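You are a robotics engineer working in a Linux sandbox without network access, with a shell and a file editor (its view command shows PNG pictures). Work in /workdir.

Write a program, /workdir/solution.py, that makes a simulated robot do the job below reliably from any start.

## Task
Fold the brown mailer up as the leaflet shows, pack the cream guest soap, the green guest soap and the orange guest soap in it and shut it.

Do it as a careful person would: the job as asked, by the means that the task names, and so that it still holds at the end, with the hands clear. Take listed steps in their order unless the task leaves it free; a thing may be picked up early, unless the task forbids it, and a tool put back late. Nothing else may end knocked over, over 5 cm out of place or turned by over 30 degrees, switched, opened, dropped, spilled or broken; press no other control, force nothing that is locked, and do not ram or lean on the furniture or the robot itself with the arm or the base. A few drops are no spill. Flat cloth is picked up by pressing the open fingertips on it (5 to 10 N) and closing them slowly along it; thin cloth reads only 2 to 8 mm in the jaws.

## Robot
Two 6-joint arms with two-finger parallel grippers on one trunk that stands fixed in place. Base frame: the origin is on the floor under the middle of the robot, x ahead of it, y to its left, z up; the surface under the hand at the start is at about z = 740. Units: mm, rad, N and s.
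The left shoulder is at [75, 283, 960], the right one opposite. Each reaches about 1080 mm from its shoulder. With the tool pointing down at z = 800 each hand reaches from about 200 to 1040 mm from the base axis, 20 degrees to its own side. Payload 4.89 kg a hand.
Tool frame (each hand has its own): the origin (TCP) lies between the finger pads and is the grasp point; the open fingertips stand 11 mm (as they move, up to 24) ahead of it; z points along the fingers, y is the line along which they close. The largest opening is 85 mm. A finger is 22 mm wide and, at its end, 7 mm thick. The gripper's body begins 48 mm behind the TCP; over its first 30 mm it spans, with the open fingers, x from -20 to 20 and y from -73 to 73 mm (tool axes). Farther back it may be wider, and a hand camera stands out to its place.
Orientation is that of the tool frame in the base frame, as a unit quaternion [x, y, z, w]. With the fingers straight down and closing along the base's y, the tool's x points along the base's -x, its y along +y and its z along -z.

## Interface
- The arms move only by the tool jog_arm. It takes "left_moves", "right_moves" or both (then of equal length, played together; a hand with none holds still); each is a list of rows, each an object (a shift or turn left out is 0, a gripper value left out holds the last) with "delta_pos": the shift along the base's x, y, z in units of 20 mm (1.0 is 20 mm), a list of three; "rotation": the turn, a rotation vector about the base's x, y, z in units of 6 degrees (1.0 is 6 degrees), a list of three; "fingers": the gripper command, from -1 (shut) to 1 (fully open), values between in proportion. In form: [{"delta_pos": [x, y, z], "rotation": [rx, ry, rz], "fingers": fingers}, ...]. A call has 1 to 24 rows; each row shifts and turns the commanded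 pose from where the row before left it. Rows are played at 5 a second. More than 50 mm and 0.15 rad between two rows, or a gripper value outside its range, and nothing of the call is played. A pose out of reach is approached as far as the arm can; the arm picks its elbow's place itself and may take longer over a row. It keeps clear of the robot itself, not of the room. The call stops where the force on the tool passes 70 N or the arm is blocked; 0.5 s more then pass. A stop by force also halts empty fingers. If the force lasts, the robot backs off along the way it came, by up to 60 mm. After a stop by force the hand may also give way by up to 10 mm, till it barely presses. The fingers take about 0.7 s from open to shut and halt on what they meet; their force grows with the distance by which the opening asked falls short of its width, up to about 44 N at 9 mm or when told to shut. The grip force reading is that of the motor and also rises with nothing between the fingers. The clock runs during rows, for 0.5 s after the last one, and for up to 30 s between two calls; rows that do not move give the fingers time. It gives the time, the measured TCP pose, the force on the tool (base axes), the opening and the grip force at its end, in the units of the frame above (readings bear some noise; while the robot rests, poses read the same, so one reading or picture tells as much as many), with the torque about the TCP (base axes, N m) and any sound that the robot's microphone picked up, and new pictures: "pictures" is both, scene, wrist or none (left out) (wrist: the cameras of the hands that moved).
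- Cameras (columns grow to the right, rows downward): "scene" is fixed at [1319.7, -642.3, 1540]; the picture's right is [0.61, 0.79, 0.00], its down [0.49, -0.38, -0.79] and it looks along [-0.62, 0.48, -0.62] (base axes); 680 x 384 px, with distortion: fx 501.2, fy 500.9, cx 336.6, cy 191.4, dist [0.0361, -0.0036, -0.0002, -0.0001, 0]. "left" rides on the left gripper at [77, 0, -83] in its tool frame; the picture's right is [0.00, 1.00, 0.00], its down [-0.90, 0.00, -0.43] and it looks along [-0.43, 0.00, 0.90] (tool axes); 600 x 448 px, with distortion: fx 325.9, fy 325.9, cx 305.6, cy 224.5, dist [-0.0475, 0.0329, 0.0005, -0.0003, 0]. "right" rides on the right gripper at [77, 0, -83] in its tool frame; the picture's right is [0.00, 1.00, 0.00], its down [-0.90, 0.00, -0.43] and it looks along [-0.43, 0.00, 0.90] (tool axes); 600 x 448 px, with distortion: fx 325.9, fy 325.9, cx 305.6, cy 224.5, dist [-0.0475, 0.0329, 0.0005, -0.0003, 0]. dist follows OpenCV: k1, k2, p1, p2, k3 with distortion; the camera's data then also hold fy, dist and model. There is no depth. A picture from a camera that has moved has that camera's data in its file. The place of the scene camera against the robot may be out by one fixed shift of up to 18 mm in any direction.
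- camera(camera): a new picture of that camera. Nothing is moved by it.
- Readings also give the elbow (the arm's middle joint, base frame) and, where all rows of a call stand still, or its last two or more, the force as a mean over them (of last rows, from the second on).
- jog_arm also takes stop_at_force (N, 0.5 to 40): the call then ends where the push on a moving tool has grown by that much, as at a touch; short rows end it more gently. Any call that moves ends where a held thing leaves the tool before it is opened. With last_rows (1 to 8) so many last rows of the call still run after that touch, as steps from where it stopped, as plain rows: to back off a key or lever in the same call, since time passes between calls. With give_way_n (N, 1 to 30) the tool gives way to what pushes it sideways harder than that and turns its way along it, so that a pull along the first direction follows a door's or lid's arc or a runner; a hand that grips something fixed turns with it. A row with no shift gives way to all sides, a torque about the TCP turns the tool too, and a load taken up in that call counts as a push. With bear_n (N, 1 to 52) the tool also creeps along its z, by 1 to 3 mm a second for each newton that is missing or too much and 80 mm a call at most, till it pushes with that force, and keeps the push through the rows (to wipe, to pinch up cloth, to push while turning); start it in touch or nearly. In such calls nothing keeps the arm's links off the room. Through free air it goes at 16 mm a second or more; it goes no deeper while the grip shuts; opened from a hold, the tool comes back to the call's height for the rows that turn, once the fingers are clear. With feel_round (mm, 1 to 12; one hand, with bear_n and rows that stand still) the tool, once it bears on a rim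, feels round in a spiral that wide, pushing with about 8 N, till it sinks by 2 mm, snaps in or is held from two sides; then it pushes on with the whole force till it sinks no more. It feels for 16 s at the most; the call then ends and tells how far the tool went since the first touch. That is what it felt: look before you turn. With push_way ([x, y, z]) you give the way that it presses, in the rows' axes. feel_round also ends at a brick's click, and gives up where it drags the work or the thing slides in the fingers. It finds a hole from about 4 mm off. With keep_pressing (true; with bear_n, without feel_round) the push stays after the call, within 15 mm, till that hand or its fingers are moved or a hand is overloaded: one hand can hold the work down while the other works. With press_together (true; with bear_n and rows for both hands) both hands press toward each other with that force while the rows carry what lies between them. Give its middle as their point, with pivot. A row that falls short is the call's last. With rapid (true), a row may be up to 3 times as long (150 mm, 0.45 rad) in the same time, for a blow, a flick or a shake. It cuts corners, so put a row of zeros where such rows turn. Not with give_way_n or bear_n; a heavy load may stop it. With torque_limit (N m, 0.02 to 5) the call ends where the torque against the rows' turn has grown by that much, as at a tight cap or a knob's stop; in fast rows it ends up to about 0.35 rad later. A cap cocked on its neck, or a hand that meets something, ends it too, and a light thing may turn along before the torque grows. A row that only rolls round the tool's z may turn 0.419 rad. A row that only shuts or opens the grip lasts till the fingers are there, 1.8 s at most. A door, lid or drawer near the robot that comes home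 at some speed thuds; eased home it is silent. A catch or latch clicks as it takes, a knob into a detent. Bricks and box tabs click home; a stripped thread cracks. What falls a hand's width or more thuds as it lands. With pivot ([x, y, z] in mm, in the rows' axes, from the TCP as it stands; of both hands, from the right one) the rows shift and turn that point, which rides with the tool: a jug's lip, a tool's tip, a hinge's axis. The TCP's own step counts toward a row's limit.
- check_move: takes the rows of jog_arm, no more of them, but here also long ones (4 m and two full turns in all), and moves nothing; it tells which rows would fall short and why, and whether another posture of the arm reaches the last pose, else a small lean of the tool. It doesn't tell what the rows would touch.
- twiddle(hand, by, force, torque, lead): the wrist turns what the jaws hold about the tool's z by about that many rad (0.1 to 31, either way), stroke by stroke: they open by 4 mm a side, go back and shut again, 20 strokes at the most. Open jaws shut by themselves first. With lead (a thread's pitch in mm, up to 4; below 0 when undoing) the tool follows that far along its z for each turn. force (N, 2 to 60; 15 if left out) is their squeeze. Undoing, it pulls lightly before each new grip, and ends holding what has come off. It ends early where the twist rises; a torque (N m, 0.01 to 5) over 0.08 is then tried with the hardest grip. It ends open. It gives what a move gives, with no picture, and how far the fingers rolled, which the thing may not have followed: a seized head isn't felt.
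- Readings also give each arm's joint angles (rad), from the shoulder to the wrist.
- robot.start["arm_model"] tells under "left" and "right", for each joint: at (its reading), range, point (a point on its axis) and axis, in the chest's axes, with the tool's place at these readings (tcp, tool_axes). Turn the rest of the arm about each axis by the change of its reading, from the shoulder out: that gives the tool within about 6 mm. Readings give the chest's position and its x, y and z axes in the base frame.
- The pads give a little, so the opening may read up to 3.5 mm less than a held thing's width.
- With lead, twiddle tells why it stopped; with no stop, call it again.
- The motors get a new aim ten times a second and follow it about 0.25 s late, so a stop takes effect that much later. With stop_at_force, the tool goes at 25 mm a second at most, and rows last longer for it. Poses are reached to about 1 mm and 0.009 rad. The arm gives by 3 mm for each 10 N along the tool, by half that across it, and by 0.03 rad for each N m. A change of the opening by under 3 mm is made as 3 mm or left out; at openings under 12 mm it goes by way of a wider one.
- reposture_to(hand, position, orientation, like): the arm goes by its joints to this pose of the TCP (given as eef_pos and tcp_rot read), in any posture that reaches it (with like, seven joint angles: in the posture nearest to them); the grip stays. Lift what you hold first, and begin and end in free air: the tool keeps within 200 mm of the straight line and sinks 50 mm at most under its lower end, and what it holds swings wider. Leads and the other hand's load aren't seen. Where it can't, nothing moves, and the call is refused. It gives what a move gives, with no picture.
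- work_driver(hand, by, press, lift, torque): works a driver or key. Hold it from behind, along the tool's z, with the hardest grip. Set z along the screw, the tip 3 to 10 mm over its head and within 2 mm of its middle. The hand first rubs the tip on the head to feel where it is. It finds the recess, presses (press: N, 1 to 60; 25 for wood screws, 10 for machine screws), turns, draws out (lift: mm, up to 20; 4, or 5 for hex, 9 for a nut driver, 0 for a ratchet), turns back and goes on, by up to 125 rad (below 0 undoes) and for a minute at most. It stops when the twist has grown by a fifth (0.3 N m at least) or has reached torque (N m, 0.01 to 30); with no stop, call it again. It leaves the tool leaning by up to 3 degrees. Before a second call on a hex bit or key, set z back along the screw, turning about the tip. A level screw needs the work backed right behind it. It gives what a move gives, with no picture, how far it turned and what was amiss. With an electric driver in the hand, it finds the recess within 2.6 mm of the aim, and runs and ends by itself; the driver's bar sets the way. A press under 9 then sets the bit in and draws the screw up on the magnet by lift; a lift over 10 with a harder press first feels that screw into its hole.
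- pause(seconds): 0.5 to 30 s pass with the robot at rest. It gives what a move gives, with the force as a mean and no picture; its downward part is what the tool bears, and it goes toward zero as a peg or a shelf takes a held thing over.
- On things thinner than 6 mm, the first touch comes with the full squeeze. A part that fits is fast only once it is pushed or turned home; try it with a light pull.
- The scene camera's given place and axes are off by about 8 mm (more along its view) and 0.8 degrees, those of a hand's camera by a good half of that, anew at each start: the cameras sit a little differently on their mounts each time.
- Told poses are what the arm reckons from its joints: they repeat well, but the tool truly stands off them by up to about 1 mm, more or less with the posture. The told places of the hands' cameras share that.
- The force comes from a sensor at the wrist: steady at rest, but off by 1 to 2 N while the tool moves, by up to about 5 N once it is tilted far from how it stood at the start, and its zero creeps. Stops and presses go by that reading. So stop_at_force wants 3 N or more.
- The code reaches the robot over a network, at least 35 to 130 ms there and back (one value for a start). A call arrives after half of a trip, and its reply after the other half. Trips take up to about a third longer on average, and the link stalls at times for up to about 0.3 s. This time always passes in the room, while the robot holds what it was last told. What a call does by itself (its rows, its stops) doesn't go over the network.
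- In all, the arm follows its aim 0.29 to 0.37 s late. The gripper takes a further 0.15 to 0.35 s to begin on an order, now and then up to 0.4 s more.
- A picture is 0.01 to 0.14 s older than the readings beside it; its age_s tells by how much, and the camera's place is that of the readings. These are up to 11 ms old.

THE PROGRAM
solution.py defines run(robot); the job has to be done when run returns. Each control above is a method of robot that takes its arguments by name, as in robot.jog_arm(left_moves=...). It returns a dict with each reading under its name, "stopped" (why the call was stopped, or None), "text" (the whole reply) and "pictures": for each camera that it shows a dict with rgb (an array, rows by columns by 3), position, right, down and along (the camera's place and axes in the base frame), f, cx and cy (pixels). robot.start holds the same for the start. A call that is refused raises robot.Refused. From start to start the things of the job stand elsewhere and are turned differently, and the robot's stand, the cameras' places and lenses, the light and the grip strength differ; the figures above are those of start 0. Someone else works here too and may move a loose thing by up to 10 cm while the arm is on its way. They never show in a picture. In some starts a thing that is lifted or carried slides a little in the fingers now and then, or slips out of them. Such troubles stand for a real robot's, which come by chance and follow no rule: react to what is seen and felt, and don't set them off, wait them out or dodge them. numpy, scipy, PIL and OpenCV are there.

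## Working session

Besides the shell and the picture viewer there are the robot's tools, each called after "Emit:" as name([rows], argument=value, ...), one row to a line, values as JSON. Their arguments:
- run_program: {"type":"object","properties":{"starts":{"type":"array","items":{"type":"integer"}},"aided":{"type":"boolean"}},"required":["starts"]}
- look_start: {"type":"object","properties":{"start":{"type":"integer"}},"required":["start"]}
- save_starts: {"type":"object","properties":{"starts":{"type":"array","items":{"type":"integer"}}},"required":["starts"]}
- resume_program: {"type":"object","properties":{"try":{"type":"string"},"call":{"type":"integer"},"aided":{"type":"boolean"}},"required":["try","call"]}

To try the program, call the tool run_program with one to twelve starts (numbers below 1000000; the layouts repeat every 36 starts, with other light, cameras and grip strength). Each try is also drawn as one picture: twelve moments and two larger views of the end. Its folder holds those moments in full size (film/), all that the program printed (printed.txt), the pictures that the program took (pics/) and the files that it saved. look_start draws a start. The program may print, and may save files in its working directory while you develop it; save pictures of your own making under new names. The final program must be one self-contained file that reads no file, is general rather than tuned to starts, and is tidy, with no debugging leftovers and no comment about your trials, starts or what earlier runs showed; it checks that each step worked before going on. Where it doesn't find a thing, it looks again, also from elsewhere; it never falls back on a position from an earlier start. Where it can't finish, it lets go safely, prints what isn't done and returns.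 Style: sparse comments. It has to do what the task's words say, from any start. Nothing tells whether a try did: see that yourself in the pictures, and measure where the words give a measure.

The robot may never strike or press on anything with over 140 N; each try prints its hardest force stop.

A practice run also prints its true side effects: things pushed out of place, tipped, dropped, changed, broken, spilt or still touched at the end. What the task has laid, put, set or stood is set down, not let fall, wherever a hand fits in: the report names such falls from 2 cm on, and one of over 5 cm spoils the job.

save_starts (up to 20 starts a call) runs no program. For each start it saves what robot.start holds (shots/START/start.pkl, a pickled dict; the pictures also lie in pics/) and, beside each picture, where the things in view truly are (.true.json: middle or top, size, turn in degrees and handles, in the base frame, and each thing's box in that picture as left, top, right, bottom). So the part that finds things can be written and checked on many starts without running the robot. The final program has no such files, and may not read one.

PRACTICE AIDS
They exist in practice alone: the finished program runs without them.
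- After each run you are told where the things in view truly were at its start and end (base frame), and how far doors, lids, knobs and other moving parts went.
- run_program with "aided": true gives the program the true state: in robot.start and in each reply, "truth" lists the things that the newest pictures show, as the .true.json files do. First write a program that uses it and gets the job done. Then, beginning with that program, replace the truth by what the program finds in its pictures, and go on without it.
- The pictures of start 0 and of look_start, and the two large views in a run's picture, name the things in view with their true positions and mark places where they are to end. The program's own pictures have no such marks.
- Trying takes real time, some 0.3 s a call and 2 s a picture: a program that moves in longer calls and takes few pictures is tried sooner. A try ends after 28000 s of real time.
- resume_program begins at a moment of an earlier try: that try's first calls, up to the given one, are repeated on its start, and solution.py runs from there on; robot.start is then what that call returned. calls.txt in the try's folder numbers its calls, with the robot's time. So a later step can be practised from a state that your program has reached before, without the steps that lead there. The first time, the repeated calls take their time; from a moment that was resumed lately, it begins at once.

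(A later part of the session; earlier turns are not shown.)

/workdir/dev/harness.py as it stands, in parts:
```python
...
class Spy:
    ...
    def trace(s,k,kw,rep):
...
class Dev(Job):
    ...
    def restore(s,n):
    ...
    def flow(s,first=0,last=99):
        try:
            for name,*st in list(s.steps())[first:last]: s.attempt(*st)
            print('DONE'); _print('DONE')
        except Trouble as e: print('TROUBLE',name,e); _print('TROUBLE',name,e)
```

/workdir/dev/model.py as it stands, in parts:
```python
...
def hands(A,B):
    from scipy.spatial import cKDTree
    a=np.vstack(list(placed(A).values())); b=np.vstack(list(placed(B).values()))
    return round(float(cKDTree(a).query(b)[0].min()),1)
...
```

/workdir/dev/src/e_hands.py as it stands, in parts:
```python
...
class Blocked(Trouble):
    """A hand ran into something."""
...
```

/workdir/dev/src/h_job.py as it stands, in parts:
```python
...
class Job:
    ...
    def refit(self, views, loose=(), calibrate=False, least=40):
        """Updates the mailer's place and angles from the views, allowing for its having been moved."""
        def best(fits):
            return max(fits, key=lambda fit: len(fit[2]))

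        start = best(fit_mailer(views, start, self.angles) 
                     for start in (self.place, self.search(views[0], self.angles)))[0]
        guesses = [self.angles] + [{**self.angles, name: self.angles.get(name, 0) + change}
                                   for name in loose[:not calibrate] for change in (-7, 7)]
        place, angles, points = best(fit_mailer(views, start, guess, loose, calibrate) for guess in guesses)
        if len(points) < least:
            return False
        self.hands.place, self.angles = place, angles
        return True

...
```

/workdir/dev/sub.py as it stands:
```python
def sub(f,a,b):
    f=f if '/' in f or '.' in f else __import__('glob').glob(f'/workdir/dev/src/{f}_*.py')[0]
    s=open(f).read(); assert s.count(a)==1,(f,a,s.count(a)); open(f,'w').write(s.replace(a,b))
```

```bash
cd /workdir; sed -i 's/self.angles) $/self.angles)/' dev/src/h_job.py; python3 - <<'EOF'
import sys; sys.path.insert(0,'dev')
from sub import sub
sub('h','''                    raise Blocked('the flap has slipped from under the finger')''','''                    self.hands.blocked = RIGHT
                    raise Blocked('the flap has slipped from under the finger')''')
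EOF
cat > solution.py <<'EOF'
exec(open('/workdir/dev/harness.py').read())
def run(robot):
    j=Dev(robot); j.restore(348); j.flow(17)
EOF
```

```text
(no output)
```

Emit:
resume_program(try="063_start42", call=348, aided=true)

```text
start 42: the program ran to its end; ended at 957 s after 28 calls; force stops 0; side effects: none; picture: runs/066_start42/film.png
truly, at the start (base frame, mm): brown mailer middle [790.0, -210.0, 741.0], turned 90.0 degrees; cream guest soap middle [911.0, 125.0, 755.0], turned 39.0 degrees; brown mailer inside top [786.0, -210.0, 743.0], turned 90.0 degrees; green guest soap middle [867.0, 184.0, 755.0], turned 34.0 degrees; orange guest soap middle [823.0, 243.0, 755.0], turned 38.0 degrees; brown mailer left lid wing middle [624.0, -316.0, 741.0], turned to 0.0 degrees (shut 90.0, open 0.0); brown mailer left back ear middle [708.0, -330.0, 741.0], turned to 0.0 degrees (shut 90.0, open 0.0); brown mailer lid middle [625.0, -210.0, 741.0], turned to -0.0 degrees (shut 90.0, open 0.0); brown mailer back wall middle [707.0, -210.0, 741.0], turned to -0.0 degrees (shut 90.0, open 0.0); brown mailer left outer wall middle [790.0, -335.0, 741.0], turned to -0.0 degrees (shut 90.0, open 0.0); brown mailer tuck flap middle [548.0, -210.0, 741.0], turned to -0.0 degrees (shut 90.0, open 0.0); brown mailer left wall top middle [790.0, -365.0, 741.0], turned to 0.0 degrees (shut 90.0, open 0.0); brown mailer left inner wall middle [790.0, -394.0, 741.0], turned to 0.0 degrees (shut 90.0, open 0.0); brown mailer right lid wing middle [624.0, -104.0, 741.0], turned to 0.0 degrees (shut 90.0, open 0.0); brown mailer right back ear middle [708.0, -91.0, 741.0], turned to 0.0 degrees (shut 90.0, open 0.0); brown mailer left front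 ear middle [872.0, -330.0, 741.0], turned to -0.0 degrees (shut 90.0, open 0.0)
truly, at the end (base frame, mm): brown mailer middle [481.0, -16.0, 741.0], turned 89.0 degrees; cream guest soap middle [478.0, -68.0, 754.0], turned -1.0 degrees; brown mailer inside top [477.0, -16.0, 743.0], turned 89.0 degrees; green guest soap middle [478.0, 37.0, 754.0], turned -3.0 degrees; orange guest soap middle [478.0, -14.0, 754.0], turned -1.0 degrees; brown mailer left wall top middle [479.0, -111.0, 794.0], turned to 92.6 degrees (shut 90.0, open 0.0); brown mailer left outer wall middle [479.0, -114.0, 768.0], turned to 89.5 degrees (shut 90.0, open 0.0); brown mailer left lid wing middle [479.0, -103.0, 773.0], turned to 88.8 degrees (shut 90.0, open 0.0); mailer leaflet middle [540.0, -640.0, 873.0], turned 90.0 degrees; brown mailer lid middle [481.0, -16.0, 792.0], turned to 91.4 degrees (shut 90.0, open 0.0)
truly, parts that move: brown mailer left lid wing turns from 90 (shut) to 0 (open) degrees: 0 at the start, -1.4 to 148.5 on the way, 88.8 at the end; brown mailer left back ear turns from 90 (shut) to 0 (open) degrees: 0 at the start, -33.9 to 153.6 on the way, 89.5 at the end; brown mailer lid turns from 90 (shut) to 0 (open) degrees: -0 at the start, -1.5 to 91.4 on the way, 91.4 at the end; brown mailer back wall turns from 90 (shut) to 0 (open) degrees: -0 at the start, -0.1 to 149.6 on the way, 91 at the end; brown mailer left outer wall turns from 90 (shut) to 0 (open) degrees: -0 at the start, -0.1 to 90.5 on the way, 89.5 at the end; brown mailer tuck flap turns from 90 (shut) to 0 (open) degrees: -0 at the start, -0 to 109.2 on the way, 88.1 at the end; brown mailer left wall top turns from 90 (shut) to 0 (open) degrees: 0 at the start, -2.5 to 93.9 on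 the way, 92.6 at the end; brown mailer left inner wall turns from 90 (shut) to 0 (open) degrees: 0 at the start, 0 to 108.7 on the way, 86.6 at the end
DONE
```

```bash
cd /workdir; cat > dev/lt.sh <<'EOF'
#!/bin/bash
awk '/^shut_lid/{f=1} f' /workdir/runs/$1/trace.txt | sed -E 's/ (L|R)(top|outer|inner|frontE|backE)=[-0-9]+//g; s/ front=[0-9]+//; s/l\[[^]]*\] w[0-9.]+ //; s/STOP stopped in (row [0-9]+ \([a-z]+) hand\): the held[^|]*/LOST \1) /' | cut -c1-200
EOF
chmod +x dev/lt.sh; dev/lt.sh 066_start42; cat runs/066_start42/log.txt
cat > solution.py <<'EOF'
exec(open('/workdir/dev/harness.py').read())
_t=tucking; N=[0]
def tucking(lid,flap,along,lean=0.0,yaw=0.0,opening=0.0,ahead=0.0):
    if lid==8 and N[0]<8:
        N[0]+=1; return _t(8,85,along,0,yaw,opening,ahead)
    return _t(lid,flap,along,lean,yaw,opening,ahead)
def run(robot):
    j=Dev(robot); j.restore(348); j.flow(17)
EOF
```

```text
shut_lid[]
349 jog t=894 L[18 123 118 -90 0 20] w46.7 F(-0 -0 0) r[8 -320 330 62 -0 -0] w59.2 F(-1 0 -1)  | Lwing=86 flap=25 back=90 Rwing=87 d=[-1.7 -0.7  1. ]
350 jog t=895 L[8 102 63 -90 0 20] w46.7 F(-1 0 0) r[8 -320 330 62 -0 -0] w59.2 F(-0 -0 -1)  | Lwing=86 back=90 flap=25 Rwing=87 d=[-1.7 -0.7  1. ]
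351 jog t=898 L[9 102 53 -90 0 21] w48.7 F(-5 0 33) r[8 -320 330 62 -0 -0] w59.2 F(-1 -0 -1)  | Lwing=86 back=90 flap=25 d=[-1.7 -0.7  1. ]
352 jog t=901 F(-4 0 34) R[-44 -0 229 0 -0 0] w0.0 F(1 0 0)  | flap=25 Lwing=86 back=90 Rwing=87 d=[-1.7 -0.7  1. ]
353 jog t=903 F(-3 0 33) R[3 -0 170 0 -0 0] w0.0 F(-0 1 3)  | flap=79 Lwing=86 lid=6 Rwing=87 back=90 d=[-1.7 -0.7  1. ]
354 jog t=907 F(-3 0 33) R[-1 -1 167 90 9 -0] w0.0 F(0 -1 2)  | flap=80 Lwing=86 lid=7 Rwing=87 back=91 d=[-1.7 -0.7  1. ]
355 jog t=909 F(-3 0 33) R[-29 -1 167 90 9 -0] w55.1 F(2 1 3)  | flap=81 Lwing=86 lid=6 Rwing=87 back=91 d=[-1.7 -0.7  1. ]
356 jog t=911 F(-3 0 33) R[-14 -1 154 90 4 -0] w55.1 F(-1 -0 3)  | flap=86 Lwing=86 lid=14 Rwing=87 back=91 d=[-1.7 -0.7  1. ]
357 jog t=913 F(-3 1 33) R[7 -1 130 90 0 -0] w55.1 F(-1 -1 3)  | flap=89 Lwing=86 lid=28 Rwing=87 d=[-1.7 -0.7  1. ]
358 jog t=914 F(-3 0 33) R[18 -1 106 90 0 -0] w56.3 F(1 1 6)  | flap=94 Lwing=87 lid=41 Rwing=87 d=[-1.7 -0.7  1. ]
359 jog t=916 F(-3 0 33) R[21 -0 86 90 6 -0] w56.8 F(3 -0 7)  | flap=100 Lwing=88 lid=54 Rwing=88 d=[-1.7 -0.7  1. ]
360 jog t=917 F(-3 0 33) R[18 -0 76 90 10 -0] w57.7 F(4 0 7)  | flap=108 Lwing=88 lid=62 Rwing=88 back=90 d=[-1.7 -0.7  1. ]
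361 jog t=918 F(-3 0 33) R[19 -0 71 90 11 -0] w58.0 F(4 0 7)  | flap=109 Lwing=88 lid=66 Rwing=88 back=90 d=[-1.7 -0.7  1. ]
362 jog t=919 F(-3 1 33) R[22 -0 67 90 10 0] w57.7 F(3 -2 7)  | Lwing=88 flap=104 lid=72 Rwing=88 back=91 d=[-1.7 -0.7  1. ]
363 jog t=920 F(-3 1 32) R[24 -0 64 90 6 -0] w56.3 F(1 -0 6)  | lid=77 Lwing=89 flap=99 Rwing=88 back=91 d=[-1.7 -0.7  1. ]
364 jog t=922 F(-2 1 5) R[33 -1 65 90 4 -0] w54.8 F(-1 -1 -0)  LOST row 3 (right) | Lwing=89 flap=99 lid=78 Rwing=88 d=[-1.7 -0.7  1. ]
365 jog t=924 L[10 102 52 -90 -0 21] w48.4 F(-4 5 37) r[33 -1 65 90 4 -0] w54.8 F(-1 -1 -1)  | Lwing=89 flap=99 lid=78 Rwing=88 d=[-1.7 -0.7  1. ]
366 jog t=927 F(-4 5 37) R[52 1 52 90 0 -0] w55.7 F(-1 -0 7)  | flap=88 Lwing=89 lid=91 Rwing=89 d=[-1.7 -1.7  1. ]
367 pau t=938 F(-3 5 36) r[52 0 52 90 0 -0] w55.7 F(-1 -1 7)  | flap=88 Lwing=89 lid=91 Rwing=89 d=[-1.7 -1.7  1. ]
368 jog t=939 F(-3 4 37) R[51 0 149 90 0 -0] w54.8 F(-1 -0 -1)  | Lwing=89 lid=91 flap=88 back=91 d=[-1.7 -1.7  1. ]
369 jog t=940 L[8 120 125 -90 -0 20] w44.7 F(-0 -0 -1) r[52 1 149 90 0 -0] w54.8 F(-0 -0 -1)  LOST row 3 (left) | Lwing=89 lid=91 flap=88 Rwing=89 d=[-1.7 -1.7  1. ]
370 jog t=941 L[7 133 159 -90 -0 20] w44.7 F(-1 0 -1) r[52 0 149 90 0 -0] w54.8 F(-0 -0 -1)  | lid=91 flap=88 Lwing=89 Rwing=89 d=[-1.7 -1.7  1. ]
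371 jog t=946 L[-23 574 237 -58 0 0] w60.0 F(-0 -1 -0) r[52 1 149 90 0 -0] w54.8 F(-0 -0 -1)  | lid=91 flap=88 Lwing=89 Rwing=89 d=[-1.7 -1.7  1. ]
372 jog t=951 F(0 -1 -0) R[47 0 247 -0 16 -0] w82.9 F(-0 -1 0)  | lid=91 flap=88 Lwing=89 Rwing=89 d=[-1.7 -1.7  1. ]
374 jog t=954 F(0 -1 -0) R[-73 1 306 -0 0 -0] w82.9 F(0 0 -0)  | lid=91 back=91 Lwing=89 Rwing=89 d=[-1.7 -1.7  1. ]
376 jog t=957 F(0 -1 -0) R[7 -320 339 62 -0 -0] w59.7 F(0 0 -1)  | Rwing=89 lid=91 d=[-2.3 -1.1  1. ]
TAG 1798409444_9033_524
restored 348 0.4
  #375 True moved [-1.7 -1.7  1. ] err [ 2.3  1.1 -1. ] | lid=91 flap=88 
shut_lid[] -> True #376 t=957
DONE
```

Emit:
resume_program(try="063_start42", call=348, aided=true)

```text
start 42: the program ran to its end; ended at 1017 s after 51 calls; force stops 0; side effects: none; picture: runs/067_start42/film.png
truly, at the start (base frame, mm): brown mailer middle [790.0, -210.0, 741.0], turned 90.0 degrees; cream guest soap middle [911.0, 125.0, 755.0], turned 39.0 degrees; brown mailer inside top [786.0, -210.0, 743.0], turned 90.0 degrees; green guest soap middle [867.0, 184.0, 755.0], turned 34.0 degrees; orange guest soap middle [823.0, 243.0, 755.0], turned 38.0 degrees; brown mailer left lid wing middle [624.0, -316.0, 741.0], turned to 0.0 degrees (shut 90.0, open 0.0); brown mailer left back ear middle [708.0, -330.0, 741.0], turned to 0.0 degrees (shut 90.0, open 0.0); brown mailer lid middle [625.0, -210.0, 741.0], turned to -0.0 degrees (shut 90.0, open 0.0); brown mailer back wall middle [707.0, -210.0, 741.0], turned to -0.0 degrees (shut 90.0, open 0.0); brown mailer left outer wall middle [790.0, -335.0, 741.0], turned to -0.0 degrees (shut 90.0, open 0.0); brown mailer tuck flap middle [548.0, -210.0, 741.0], turned to -0.0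 degrees (shut 90.0, open 0.0); brown mailer left wall top middle [790.0, -365.0, 741.0], turned to 0.0 degrees (shut 90.0, open 0.0); brown mailer left inner wall middle [790.0, -394.0, 741.0], turned to 0.0 degrees (shut 90.0, open 0.0); brown mailer right lid wing middle [624.0, -104.0, 741.0], turned to 0.0 degrees (shut 90.0, open 0.0); brown mailer right back ear middle [708.0, -91.0, 741.0], turned to 0.0 degrees (shut 90.0, open 0.0); brown mailer left front ear middle [872.0, -330.0, 741.0], turned to -0.0 degrees (shut 90.0, open 0.0)
truly, at the end (base frame, mm): orange guest soap middle [479.0, -14.0, 754.0], turned -1.0 degrees; brown mailer left wall top middle [479.0, -111.0, 794.0], turned to 92.6 degrees (shut 90.0, open 0.0); brown mailer left outer wall middle [479.0, -114.0, 768.0], turned to 89.5 degrees (shut 90.0, open 0.0); brown mailer left lid wing middle [479.0, -103.0, 773.0], turned to 88.8 degrees (shut 90.0, open 0.0); mailer leaflet middle [540.0, -640.0, 873.0], turned 90.0 degrees; brown mailer lid middle [481.0, -16.0, 792.0], turned to 91.3 degrees (shut 90.0, open 0.0)
truly, parts that move: brown mailer left lid wing turns from 90 (shut) to 0 (open) degrees: 0 at the start, 0 to 88.8 on the way, 88.8 at the end; brown mailer left back ear turns from 90 (shut) to 0 (open) degrees: 0 at the start, 0 to 0 on the way, 0 at the end; brown mailer lid turns from 90 (shut) to 0 (open) degrees: -0 at the start, -6.1 to 91.3 on the way, 91.3 at the end; brown mailer back wall turns from 90 (shut) to 0 (open) degrees: -0 at the start, -0 to 91.4 on the way, 91.1 at the end; brown mailer left outer wall turns from 90 (shut) to 0 (open) degrees: -0 at the start, -0 to 89.5 on the way, 89.5 at the end; brown mailer tuck flap turns from 90 (shut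) to 0 (open) degrees: -0 at the start, -0 to 111 on the way, 88.2 at the end; brown mailer left wall top turns from 90 (shut) to 0 (open) degrees: 0 at the start, 0 to 92.7 on the way, 92.6 at the end; brown mailer left inner wall turns from 90 (shut) to 0 (open) degrees: 0 at the start, 0 to 86.7 on the way, 86.7 at the end
DONE
```

```bash
cd /workdir; dev/lt.sh 067_start42 | sed -n '6,36p' | sed -E 's/ [LR]wing=[0-9]+//g'; cat runs/067_start42/log.txt
```

```text
353 jog t=905 F(-3 1 34) R[3 -0 170 -0 -0 -0] w0.0 F(0 -0 3)  | flap=78 lid=6 back=90
354 jog t=908 F(-3 1 33) R[-0 -0 163 90 -0 -0] w0.0 F(0 1 3)  | flap=86 lid=6 back=90
355 jog t=911 F(-3 1 33) R[-29 -1 159 90 0 0] w56.3 F(2 0 4)  | flap=87 lid=-6 back=87
356 jog t=913 F(-2 0 33) R[-13 -1 154 90 4 -0] w57.7 F(-0 2 3)  | flap=84 lid=2 back=89
357 jog t=915 F(-2 0 34) R[7 -0 131 90 0 -0] w59.7 F(-1 2 5)  | flap=85 lid=13 back=91
358 jog t=917 F(-2 1 33) R[20 -0 111 90 1 -0] w62.1 F(5 1 16)  | flap=69 lid=26 back=89
359 jog t=920 F(-3 1 33) R[17 -1 211 90 0 0] w84.7 F(0 -0 -1)  | flap=63 lid=8 back=89
360 jog t=922 L[6 150 173 -90 -0 20] w78.0 F(-0 -1 -0) r[18 -1 220 90 0 0] w84.7 F(0 -0 -1)  | flap=63 lid=8 back=89
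361 jog t=926 L[-25 574 245 -58 0 0] w59.7 F(-0 -1 -1) r[18 -1 220 90 0 0] w84.7 F(0 -0 -1)  | flap=63 lid=8 back=89
362 jog t=931 F(0 -1 -1) R[49 -2 256 0 16 0] w84.7 F(-0 0 -0)  | flap=63 lid=8 back=89
364 jog t=933 F(-1 -1 -1) R[-74 -2 307 0 0 0] w84.7 F(-0 0 -1)  | flap=63 lid=8 back=89 d=[-1.7 -0.7  1. ]
366 jog t=937 F(-0 -1 -1) R[-3 -322 338 62 0 0] w59.7 F(-0 -0 -1)  | flap=63 lid=8 d=[-13.   -0.3   1.2]
shut_lid[]
367 jog t=940 F(-1 -1 -0) R[46 -2 248 0 16 0] w84.7 F(1 -0 1)  | flap=63 lid=8 back=89 d=[-13.   -0.3   1.2]
369 jog t=943 F(-0 -0 -1) R[-74 -2 306 0 -0 0] w85.3 F(0 0 -1)  | flap=63 lid=8 back=89 d=[-13.   -0.3   1.2]
371 jog t=946 F(-0 -1 -0) R[6 -322 339 62 0 -0] w59.7 F(-1 0 -1)  | flap=63 lid=8 d=[-2.4 -0.9  1. ]
372 jog t=954 L[17 123 119 -90 0 20] w46.4 F(-1 -0 0) r[6 -321 331 62 0 0] w59.7 F(-0 -0 -1)  | flap=63 lid=8 back=89 d=[-2.3 -0.8  1. ]
373 jog t=955 L[7 102 64 -90 0 20] w46.4 F(-1 0 0) r[6 -321 331 62 0 0] w59.7 F(-0 -0 -1)  | lid=8 back=89 flap=63 d=[-2.3 -0.8  1. ]
374 jog t=958 L[8 101 53 -90 0 21] w48.4 F(-5 -1 33) r[6 -321 331 62 0 0] w59.7 F(-0 -1 -1)  | lid=8 back=89 flap=63 d=[-2.3 -0.8  1. ]
375 jog t=962 F(-4 1 33) R[-1 -2 206 0 -0 0] w0.0 F(-1 -0 -0)  | flap=63 lid=8 back=89 d=[-2.3 -0.8  1. ]
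376 jog t=964 F(-3 1 33) R[16 -2 160 0 -0 0] w0.0 F(-0 1 1)  | flap=80 lid=14 back=90 d=[-2.3 -0.8  1. ]
377 jog t=967 F(-4 1 33) R[-2 -2 166 90 9 -0] w0.0 F(0 -0 -0)  | flap=74 lid=12 back=90 d=[-2.3 -0.8  1. ]
378 jog t=970 F(-3 0 33) R[-30 -2 167 90 9 -0] w54.8 F(0 -1 -0)  | flap=73 lid=13 back=90 d=[-2.3 -0.8  1. ]
379 jog t=972 F(-3 0 32) R[-14 -2 153 90 4 -0] w54.8 F(-1 -1 1)  | flap=82 lid=20 back=91 d=[-2.3 -0.8  1. ]
380 jog t=974 F(-3 1 33) R[6 -2 129 90 -0 -0] w54.8 F(0 -0 1)  | flap=90 lid=29 back=91 d=[-2.3 -0.8  1. ]
381 jog t=976 F(-3 1 33) R[17 -2 105 90 0 -0] w56.0 F(1 0 6)  | flap=96 lid=41 back=91 d=[-2.3 -0.8  1. ]
382 jog t=978 F(-3 1 32) R[20 -2 86 90 6 -0] w56.0 F(2 0 5)  | flap=102 lid=54 back=91 d=[-2.3 -0.8  1. ]
383 jog t=979 F(-3 1 33) R[18 -2 76 90 10 -0] w56.8 F(3 -1 7)  | flap=110 lid=61 back=91 d=[-2.3 -0.8  1. ]
384 jog t=980 F(-3 1 33) R[18 -2 71 90 11 -0] w57.1 F(2 -1 7)  | flap=111 lid=66 back=91 d=[-2.3 -0.8  1. ]
385 jog t=981 F(-4 1 33) R[21 -1 66 90 10 -0] w56.8 F(2 -0 7)  | flap=108 lid=71 back=91 d=[-2.3 -0.8  1. ]
386 jog t=982 F(-3 0 32) R[24 -2 63 90 6 -0] w56.0 F(2 1 6)  | lid=77 flap=99 back=91 d=[-2.3 -0.8  1. ]
TAG 1798410086_9076_392
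restored 348 0.4
  BLOCKED shut_lid #358 the flap has slipped from under the finger
  #365 True moved [-1.7 -0.7  1. ] err [13.   0.3 -1.2] | lid=8 flap=63 
  #370 True moved [-13.   -0.3   1.2] err [ 2.4  0.9 -1. ] |  
  #398 True moved [-2.3 -0.8  1. ] err [ 2.9  0.4 -1.2] | lid=91 flap=88 
shut_lid[] -> True #399 t=1017
DONE
```

```bash
cd /workdir; cat > solution.py <<'EOF'
exec(open('/workdir/dev/harness.py').read())
def run(robot): Dev(robot).flow()
EOF
cp solution.py dev/runner.py; nproc; df -h /workdir | tail -1; du -sh dev/data runs
```

```text
2
/dev/vda        252G  3.7G   78G   5% /
1003M	dev/data
1.1G	runs
```

Emit:
run_program(starts=[82,83,84,88,89,90,91,93,96,97,98,99], aided=true)

```text
start 82: the program ran to its end; ended at 987 s after 393 calls; force stops 1, the hardest at 70 N; side effects: none; picture: runs/068_start82/film.png
truly, at the start (base frame, mm): brown mailer middle [740.0, -110.0, 741.0], turned 90.0 degrees; cream guest soap middle [672.0, 354.0, 755.0], turned 149.0 degrees; brown mailer inside top [736.0, -110.0, 743.0], turned 90.0 degrees; green guest soap middle [631.0, 292.0, 755.0], turned 144.0 degrees; orange guest soap middle [591.0, 230.0, 755.0], turned 148.0 degrees; brown mailer left lid wing middle [574.0, -216.0, 741.0], turned to 0.0 degrees (shut 90.0, open 0.0); brown mailer lid middle [576.0, -110.0, 741.0], turned to -0.0 degrees (shut 90.0, open 0.0); brown mailer left back ear middle [658.0, -230.0, 741.0], turned to 0.0 degrees (shut 90.0, open 0.0); brown mailer back wall middle [657.0, -110.0, 741.0], turned to -0.0 degrees (shut 90.0, open 0.0); brown mailer tuck flap middle [498.0, -110.0, 741.0], turned to -0.0 degrees (shut 90.0, open 0.0); guest soap tray middle [631.0, 292.0, 746.0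], turned 147.0 degrees; brown mailer left outer wall middle [740.0, -235.0, 741.0], turned to -0.0 degrees (shut 90.0, open 0.0); brown mailer right lid wing middle [574.0, -4.0, 741.0], turned to 0.0 degrees (shut 90.0, open 0.0); brown mailer left wall top middle [740.0, -265.0, 741.0], turned to 0.0 degrees (shut 90.0, open 0.0); brown mailer left inner wall middle [740.0, -294.0, 741.0], turned to 0.0 degrees (shut 90.0, open 0.0); brown mailer right back ear middle [658.0, 10.0, 741.0], turned to 0.0 degrees (shut 90.0, open 0.0)
truly, at the end (base frame, mm): brown mailer middle [399.0, -33.0, 741.0], turned 90.0 degrees; cream guest soap middle [397.0, -91.0, 754.0], turned 0.0 degrees; brown mailer inside top [395.0, -33.0, 743.0], turned 90.0 degrees; green guest soap middle [400.0, 20.0, 754.0], turned 1.0 degrees; orange guest soap middle [395.0, -37.0, 754.0], turned -2.0 degrees; mailer leaflet middle [467.0, -548.0, 873.0], turned 88.0 degrees; brown mailer left wall top middle [399.0, -128.0, 794.0], turned to 93.4 degrees (shut 90.0, open 0.0); guest soap tray middle [636.0, 299.0, 746.0], turned 147.0 degrees; brown mailer left outer wall middle [399.0, -131.0, 768.0], turned to 89.5 degrees (shut 90.0, open 0.0); brown mailer left lid wing middle [398.0, -120.0, 773.0], turned to 88.8 degrees (shut 90.0, open 0.0); brown mailer left inner wall middle [399.0, -124.0, 768.0], turned to 85.8 degrees (shut 90.0, open 0.0); brown mailer lid middle [399.0, -33.0, 792.0], turned to 91.5 degrees (shut 90.0, open 0.0)
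truly, parts that move: brown mailer left lid wing turns from 90 (shut) to 0 (open) degrees: 0 at the start, -1.5 to 146.5 on the way, 88.8 at the end; brown mailer lid turns from 90 (shut) to 0 (open) degrees: -0 at the start, -1.4 to 91.5 on the way, 91.5 at the end; brown mailer left back ear turns from 90 (shut) to 0 (open) degrees: 0 at the start, -27.8 to 149.4 on the way, 89.5 at the end; brown mailer back wall turns from 90 (shut) to 0 (open) degrees: -0 at the start, -0.1 to 147.9 on the way, 90.9 at the end; brown mailer tuck flap turns from 90 (shut) to 0 (open) degrees: -0 at the start, -0 to 110.4 on the way, 88 at the end; brown mailer left outer wall turns from 90 (shut) to 0 (open) degrees: -0 at the start, -0.1 to 90.5 on the way, 89.5 at the end; brown mailer right lid wing turns from 90 (shut) to 0 (open) degrees: 0 at the start, -13 to 145 on the way, 88.8 at the end; brown mailer left wall top turns from 90 (shut) to 0 (open) degrees: 0 at the start, -2.3 to 94 on the way, 93.4 at the end
DONE

start 83: the program ran to its end; ended at 955 s after 381 calls; force stops 0; side effects: none; picture: runs/068_start83/film.png
truly, at the start (base frame, mm): brown mailer middle [790.0, -160.0, 741.0], turned 90.0 degrees; cream guest soap middle [751.0, 158.0, 755.0], turned -75.0 degrees; brown mailer inside top [786.0, -160.0, 743.0], turned 90.0 degrees; green guest soap middle [824.0, 174.0, 755.0], turned -80.0 degrees; orange guest soap middle [896.0, 191.0, 755.0], turned -76.0 degrees; brown mailer tuck flap middle [548.0, -160.0, 741.0], turned to -0.0 degrees (shut 90.0, open 0.0); brown mailer left lid wing middle [624.0, -266.0, 741.0], turned to 0.0 degrees (shut 90.0, open 0.0); brown mailer lid middle [625.0, -160.0, 741.0],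 turned to -0.0 degrees (shut 90.0, open 0.0); guest soap tray middle [824.0, 174.0, 746.0], turned -77.0 degrees; brown mailer left back ear middle [708.0, -280.0, 741.0], turned to 0.0 degrees (shut 90.0, open 0.0); brown mailer right lid wing middle [624.0, -54.0, 741.0], turned to 0.0 degrees (shut 90.0, open 0.0); brown mailer back wall middle [707.0, -160.0, 741.0], turned to -0.0 degrees (shut 90.0, open 0.0); brown mailer right inner wall middle [790.0, 24.0, 741.0], turned to 0.0 degrees (shut 90.0, open 0.0); brown mailer right back ear middle [708.0, -41.0, 741.0], turned to 0.0 degrees (shut 90.0, open 0.0); brown mailer right wall top middle [790.0, -5.0, 741.0], turned to 0.0 degrees (shut 90.0, open 0.0); brown mailer left outer wall middle [790.0, -285.0, 741.0], turned to -0.0 degrees (shut 90.0, open 0.0)
truly, at the end (base frame, mm): brown mailer middle [450.0, 19.0, 741.0], turned 92.0 degrees; cream guest soap middle [447.0, -38.0, 754.0], turned -178.0 degrees; brown mailer inside top [446.0, 19.0, 743.0], turned 92.0 degrees; green guest soap middle [444.0, 74.0, 754.0], turned -176.0 degrees; orange guest soap middle [448.0, 16.0, 754.0], turned 180.0 degrees; brown mailer left wall top middle [453.0, -76.0, 794.0], turned to 92.1 degrees (shut 90.0, open 0.0); brown mailer left outer wall middle [453.0, -79.0, 768.0], turned to 89.5 degrees (shut 90.0, open 0.0); brown mailer left lid wing middle [452.0, -68.0, 773.0], turned to 88.8 degrees (shut 90.0, open 0.0); brown mailer left inner wall middle [452.0, -72.0, 768.0], turned to 87.1 degrees (shut 90.0, open 0.0); mailer leaflet middle [477.0, -597.0, 873.0], turned 91.0 degrees; brown mailer lid middle [449.0, 19.0, 792.0], turned to 91.4 degrees (shut 90.0, open 0.0)
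truly, parts that move: brown mailer tuck flap turns from 90 (shut) to 0 (open) degrees: -0 at the start, -0 to 118.2 on the way, 88.1 at the end; brown mailer left lid wing turns from 90 (shut) to 0 (open) degrees: 0 at the start, -1.5 to 150 on the way, 88.8 at the end; brown mailer lid turns from 90 (shut) to 0 (open) degrees: -0 at the start, -1.5 to 91.4 on the way, 91.4 at the end; brown mailer left back ear turns from 90 (shut) to 0 (open) degrees: 0 at the start, -28.1 to 151.8 on the way, 89.5 at the end; brown mailer right lid wing turns from 90 (shut) to 0 (open) degrees: 0 at the start, -15.8 to 145.1 on the way, 88.8 at the end; brown mailer back wall turns from 90 (shut) to 0 (open) degrees: -0 at the start, -0.1 to 148.2 on the way, 91 at the end; brown mailer right inner wall turns from 90 (shut) to 0 (open) degrees: 0 at the start, 0 to 107.8 on the way, 96.3 at the end; brown mailer right back ear turns from 90 (shut) to 0 (open) degrees: 0 at the start, -28.1 to 154 on the way, 89.5 at the end
DONE

start 84: the program ran to its end; ended at 925 s after 380 calls; force stops 1, the hardest at 70 N; side effects: none; picture: runs/068_start84/film.png
truly, at the start (base frame, mm): brown mailer middle [840.0, -260.0, 741.0], turned 90.0 degrees; cream guest soap middle [730.0, 105.0, 755.0], turned -87.0 degrees; brown mailer inside top [836.0, -260.0, 743.0], turned 90.0 degrees; green guest soap middle [804.0, 106.0, 755.0], turned -92.0 degrees; orange guest soap middle [878.0, 107.0, 755.0], turned -88.0 degrees; brown mailer lid middle [675.0, -260.0, 741.0], turned to -0.0 degrees (shut 90.0, open 0.0); brown mailer tuck flap middle [598.0, -260.0, 741.0], turned to -0.0 degrees (shut 90.0, open 0.0); brown mailer left lid wing middle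 [674.0, -366.0, 741.0], turned to 0.0 degrees (shut 90.0, open 0.0); brown mailer back wall middle [757.0, -260.0, 741.0], turned to -0.0 degrees (shut 90.0, open 0.0); brown mailer right lid wing middle [674.0, -154.0, 741.0], turned to 0.0 degrees (shut 90.0, open 0.0); brown mailer left back ear middle [758.0, -380.0, 741.0], turned to 0.0 degrees (shut 90.0, open 0.0); brown mailer right back ear middle [758.0, -141.0, 741.0], turned to 0.0 degrees (shut 90.0, open 0.0); brown mailer left outer wall middle [840.0, -385.0, 741.0], turned to -0.0 degrees (shut 90.0, open 0.0); brown mailer right outer wall middle [840.0, -135.0, 741.0], turned to -0.0 degrees (shut 90.0, open 0.0); brown mailer left wall top middle [840.0, -415.0, 741.0], turned to 0.0 degrees (shut 90.0, open 0.0); brown mailer right wall top middle [840.0, -105.0, 741.0], turned to 0.0 degrees (shut 90.0, open 0.0)
truly, at the end (base frame, mm): brown mailer middle [528.0, -12.0, 741.0], turned 90.0 degrees; cream guest soap middle [526.0, -65.0, 754.0], turned -179.0 degrees; brown mailer inside top [524.0, -12.0, 743.0], turned 90.0 degrees; green guest soap middle [526.0, 37.0, 754.0], turned 179.0 degrees; orange guest soap middle [527.0, -15.0, 754.0], turned -176.0 degrees; brown mailer left wall top middle [528.0, -107.0, 794.0], turned to 93.4 degrees (shut 90.0, open 0.0); brown mailer left outer wall middle [528.0, -110.0, 768.0], turned to 89.5 degrees (shut 90.0, open 0.0); brown mailer left lid wing middle [528.0, -99.0, 773.0], turned to 88.8 degrees (shut 90.0, open 0.0); brown mailer left inner wall middle [528.0, -103.0, 768.0], turned to 85.9 degrees (shut 90.0, open 0.0); brown mailer lid middle [527.0, -12.0, 792.0], turned to 91.4 degrees (shut 90.0, open 0.0)
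truly, parts that move: brown mailer lid turns from 90 (shut) to 0 (open) degrees: -0 at the start, -1.6 to 91.4 on the way, 91.4 at the end; brown mailer tuck flap turns from 90 (shut) to 0 (open) degrees: -0 at the start, -0 to 111 on the way, 88.1 at the end; brown mailer left lid wing turns from 90 (shut) to 0 (open) degrees: 0 at the start, -1.5 to 145 on the way, 88.8 at the end; brown mailer back wall turns from 90 (shut) to 0 (open) degrees: -0 at the start, -0.1 to 148.6 on the way, 91 at the end; brown mailer right lid wing turns from 90 (shut) to 0 (open) degrees: 0 at the start, -15.6 to 149 on the way, 88.8 at the end; brown mailer left back ear turns from 90 (shut) to 0 (open) degrees: 0 at the start, -29.8 to 152.3 on the way, 89.5 at the end; brown mailer right back ear turns from 90 (shut) to 0 (open) degrees: 0 at the start, -29.8 to 152.2 on the way, 89.5 at the end; brown mailer left outer wall turns from 90 (shut) to 0 (open) degrees: -0 at the start, -0.1 to 90.5 on the way, 89.5 at the end
DONE

start 88: the program ran to its end; ended at 941 s after 381 calls; force stops 0; side effects: none; picture: runs/068_start88/film.png
truly, at the start (base frame, mm): brown mailer middle [790.0, -210.0, 741.0], turned 90.0 degrees; cream guest soap middle [847.0, 78.0, 755.0], turned 72.0 degrees; brown mailer inside top [786.0, -210.0, 743.0], turned 90.0 degrees; green guest soap middle [778.0, 104.0, 755.0], turned 67.0 degrees; orange guest soap middle [708.0, 129.0, 755.0], turned 71.0 degrees; brown mailer left back ear middle [708.0, -330.0, 741.0], turned to 0.0 degrees (shut 90.0, open 0.0); brown mailer left wall top middle [790.0, -365.0, 741.0], turned to 0.0 degrees (shut 90.0, open 0.0); brown mailer left outer wall middle [790.0, -335.0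, 741.0], turned to -0.0 degrees (shut 90.0, open 0.0); brown mailer left inner wall middle [790.0, -394.0, 741.0], turned to 0.0 degrees (shut 90.0, open 0.0); brown mailer left lid wing middle [624.0, -316.0, 741.0], turned to 0.0 degrees (shut 90.0, open 0.0); brown mailer back wall middle [707.0, -210.0, 741.0], turned to -0.0 degrees (shut 90.0, open 0.0); brown mailer left front ear middle [872.0, -330.0, 741.0], turned to -0.0 degrees (shut 90.0, open 0.0); brown mailer lid middle [625.0, -210.0, 741.0], turned to -0.0 degrees (shut 90.0, open 0.0); brown mailer front wall middle [873.0, -210.0, 741.0], turned to 0.0 degrees (shut 90.0, open 0.0); brown mailer tuck flap middle [548.0, -210.0, 741.0], turned to -0.0 degrees (shut 90.0, open 0.0); guest soap tray middle [778.0, 104.0, 746.0], turned 70.0 degrees
truly, at the end (base frame, mm): brown mailer middle [480.0, 7.0, 741.0], turned 90.0 degrees; cream guest soap middle [476.0, -46.0, 754.0], turned 2.0 degrees; brown mailer inside top [476.0, 7.0, 743.0], turned 90.0 degrees; green guest soap middle [478.0, 58.0, 754.0], turned 0.0 degrees; orange guest soap middle [481.0, 4.0, 754.0], turned 0.0 degrees; brown mailer left wall top middle [481.0, -88.0, 794.0], turned to 91.9 degrees (shut 90.0, open 0.0); brown mailer left outer wall middle [481.0, -92.0, 768.0], turned to 89.5 degrees (shut 90.0, open 0.0); brown mailer left lid wing middle [481.0, -80.0, 773.0], turned to 88.8 degrees (shut 90.0, open 0.0); brown mailer left inner wall middle [481.0, -84.0, 768.0], turned to 87.3 degrees (shut 90.0, open 0.0); mailer leaflet middle [528.0, -647.0, 873.0], turned 90.0 degrees; brown mailer lid middle [480.0, 7.0, 792.0], turned to 91.3 degrees (shut 90.0, open 0.0)
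truly, parts that move: brown mailer left back ear turns from 90 (shut) to 0 (open) degrees: 0 at the start, -27.8 to 160 on the way, 89.5 at the end; brown mailer left wall top turns from 90 (shut) to 0 (open) degrees: 0 at the start, -2.2 to 93.8 on the way, 91.9 at the end; brown mailer left outer wall turns from 90 (shut) to 0 (open) degrees: -0 at the start, -0.1 to 90.9 on the way, 89.5 at the end; brown mailer left inner wall turns from 90 (shut) to 0 (open) degrees: 0 at the start, 0 to 110.8 on the way, 87.3 at the end; brown mailer left lid wing turns from 90 (shut) to 0 (open) degrees: 0 at the start, -1.3 to 150.1 on the way, 88.8 at the end; brown mailer back wall turns from 90 (shut) to 0 (open) degrees: -0 at the start, -0.1 to 148 on the way, 91.1 at the end; brown mailer left front ear turns from 90 (shut) to 0 (open) degrees: -0 at the start, -27.9 to 139.3 on the way, 89.5 at the end; brown mailer lid turns from 90 (shut) to 0 (open) degrees: -0 at the start, -1.5 to 91.3 on the way, 91.3 at the end
DONE

start 89: the program ran to its end; ended at 972 s after 391 calls; force stops 0; side effects: none; picture: runs/068_start89/film.png
truly, at the start (base frame, mm): brown mailer middle [790.0, -210.0, 741.0], turned 90.0 degrees; cream guest soap middle [720.0, 221.0, 755.0], turned 142.0 degrees; brown mailer inside top [786.0, -210.0, 743.0], turned 90.0 degrees; green guest soap middle [673.0, 165.0, 755.0], turned 137.0 degrees; orange guest soap middle [625.0, 108.0, 755.0], turned 141.0 degrees; guest soap tray middle [673.0, 165.0, 746.0], turned 140.0 degrees; brown mailer left lid wing middle [624.0, -316.0, 741.0], turned to 0.0 degrees (shut 90.0, open 0.0); brown mailer left back ear middle [708.0, -330.0, 741.0], turned to 0.0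 degrees (shut 90.0, open 0.0); brown mailer lid middle [625.0, -210.0, 741.0], turned to -0.0 degrees (shut 90.0, open 0.0); brown mailer back wall middle [707.0, -210.0, 741.0], turned to -0.0 degrees (shut 90.0, open 0.0); brown mailer tuck flap middle [548.0, -210.0, 741.0], turned to -0.0 degrees (shut 90.0, open 0.0); brown mailer left outer wall middle [790.0, -335.0, 741.0], turned to -0.0 degrees (shut 90.0, open 0.0); brown mailer left wall top middle [790.0, -365.0, 741.0], turned to 0.0 degrees (shut 90.0, open 0.0); brown mailer left inner wall middle [790.0, -394.0, 741.0], turned to 0.0 degrees (shut 90.0, open 0.0); brown mailer right lid wing middle [624.0, -104.0, 741.0], turned to 0.0 degrees (shut 90.0, open 0.0); brown mailer left front ear middle [872.0, -330.0, 741.0], turned to -0.0 degrees (shut 90.0, open 0.0)
truly, at the end (base frame, mm): brown mailer middle [419.0, 1.0, 741.0], turned 88.0 degrees; cream guest soap middle [415.0, -57.0, 754.0], turned -4.0 degrees; brown mailer inside top [415.0, 2.0, 743.0], turned 88.0 degrees; green guest soap middle [420.0, 57.0, 754.0], turned 0.0 degrees; orange guest soap middle [420.0, 0.0, 754.0], turned -3.0 degrees; brown mailer left wall top middle [416.0, -94.0, 794.0], turned to 93.5 degrees (shut 90.0, open 0.0); brown mailer left outer wall middle [416.0, -97.0, 768.0], turned to 89.5 degrees (shut 90.0, open 0.0); brown mailer left lid wing middle [416.0, -86.0, 773.0], turned to 88.8 degrees (shut 90.0, open 0.0); brown mailer left inner wall middle [416.0, -90.0, 768.0], turned to 85.7 degrees (shut 90.0, open 0.0); mailer leaflet middle [506.0, -643.0, 873.0], turned 88.0 degrees; brown mailer lid middle [419.0, 1.0, 792.0], turned to 91.3 degrees (shut 90.0, open 0.0)
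truly, parts that move: brown mailer left lid wing turns from 90 (shut) to 0 (open) degrees: 0 at the start, -1.2 to 146.9 on the way, 88.8 at the end; brown mailer left back ear turns from 90 (shut) to 0 (open) degrees: 0 at the start, -28.2 to 154.4 on the way, 89.5 at the end; brown mailer lid turns from 90 (shut) to 0 (open) degrees: -0 at the start, -1.4 to 91.3 on the way, 91.3 at the end; brown mailer back wall turns from 90 (shut) to 0 (open) degrees: -0 at the start, -0.1 to 148.2 on the way, 91.1 at the end; brown mailer tuck flap turns from 90 (shut) to 0 (open) degrees: -0 at the start, -0 to 113.2 on the way, 88.2 at the end; brown mailer left outer wall turns from 90 (shut) to 0 (open) degrees: -0 at the start, -0.1 to 90.9 on the way, 89.5 at the end; brown mailer left wall top turns from 90 (shut) to 0 (open) degrees: 0 at the start, -2.2 to 94 on the way, 93.5 at the end; brown mailer left inner wall turns from 90 (shut) to 0 (open) degrees: 0 at the start, 0 to 109 on the way, 85.7 at the end
DONE

start 90: the program ran to its end; ended at 914 s after 373 calls; force stops 1, the hardest at 70 N; side effects: none; picture: runs/068_start90/film.png
truly, at the start (base frame, mm): brown mailer middle [790.0, -210.0, 741.0], turned 90.0 degrees; cream guest soap middle [692.0, 150.0, 755.0], turned -77.0 degrees; brown mailer inside top [786.0, -210.0, 743.0], turned 90.0 degrees; green guest soap middle [765.0, 164.0, 755.0], turned -82.0 degrees; orange guest soap middle [837.0, 178.0, 755.0], turned -78.0 degrees; brown mailer left lid wing middle [624.0, -316.0, 741.0], turned to 0.0 degrees (shut 90.0, open 0.0); brown mailer left back ear middle [708.0, -330.0, 741.0], turned to 0.0 degrees (shut 90.0, open 0.0); brown mailer lid middle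 [625.0, -210.0, 741.0], turned to -0.0 degrees (shut 90.0, open 0.0); guest soap tray middle [765.0, 164.0, 746.0], turned -79.0 degrees; brown mailer back wall middle [707.0, -210.0, 741.0], turned to -0.0 degrees (shut 90.0, open 0.0); brown mailer tuck flap middle [548.0, -210.0, 741.0], turned to -0.0 degrees (shut 90.0, open 0.0); brown mailer left outer wall middle [790.0, -335.0, 741.0], turned to -0.0 degrees (shut 90.0, open 0.0); brown mailer left wall top middle [790.0, -365.0, 741.0], turned to 0.0 degrees (shut 90.0, open 0.0); brown mailer left inner wall middle [790.0, -394.0, 741.0], turned to 0.0 degrees (shut 90.0, open 0.0); brown mailer right lid wing middle [624.0, -104.0, 741.0], turned to 0.0 degrees (shut 90.0, open 0.0); brown mailer right back ear middle [708.0, -91.0, 741.0], turned to 0.0 degrees (shut 90.0, open 0.0)
truly, at the end (base frame, mm): brown mailer middle [450.0, -20.0, 741.0], turned 91.0 degrees; cream guest soap middle [448.0, -76.0, 754.0], turned -178.0 degrees; brown mailer inside top [446.0, -20.0, 743.0], turned 91.0 degrees; green guest soap middle [445.0, 36.0, 754.0], turned -177.0 degrees; orange guest soap middle [447.0, -22.0, 754.0], turned -178.0 degrees; brown mailer left wall top middle [453.0, -115.0, 794.0], turned to 93.5 degrees (shut 90.0, open 0.0); brown mailer left outer wall middle [453.0, -119.0, 768.0], turned to 89.5 degrees (shut 90.0, open 0.0); brown mailer left lid wing middle [452.0, -108.0, 773.0], turned to 88.8 degrees (shut 90.0, open 0.0); brown mailer left inner wall middle [453.0, -111.0, 768.0], turned to 85.7 degrees (shut 90.0, open 0.0); mailer leaflet middle [522.0, -645.0, 873.0], turned 93.0 degrees; brown mailer lid middle [450.0, -20.0, 792.0], turned to 91.4 degrees (shut 90.0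, open 0.0)
truly, parts that move: brown mailer left lid wing turns from 90 (shut) to 0 (open) degrees: 0 at the start, -1.5 to 151.3 on the way, 88.8 at the end; brown mailer left back ear turns from 90 (shut) to 0 (open) degrees: 0 at the start, -29.6 to 154.7 on the way, 89.5 at the end; brown mailer lid turns from 90 (shut) to 0 (open) degrees: -0 at the start, -1.9 to 91.4 on the way, 91.4 at the end; brown mailer back wall turns from 90 (shut) to 0 (open) degrees: -0 at the start, -0.1 to 148.6 on the way, 91 at the end; brown mailer tuck flap turns from 90 (shut) to 0 (open) degrees: -0 at the start, -0 to 112.4 on the way, 88.1 at the end; brown mailer left outer wall turns from 90 (shut) to 0 (open) degrees: -0 at the start, -0.2 to 91.4 on the way, 89.5 at the end; brown mailer left wall top turns from 90 (shut) to 0 (open) degrees: 0 at the start, -2.1 to 94.1 on the way, 93.5 at the end; brown mailer left inner wall turns from 90 (shut) to 0 (open) degrees: 0 at the start, 0 to 111.1 on the way, 85.7 at the end
DONE

start 91: the program ran to its end; ended at 958 s after 384 calls; force stops 0; side effects: none; picture: runs/068_start91/film.png
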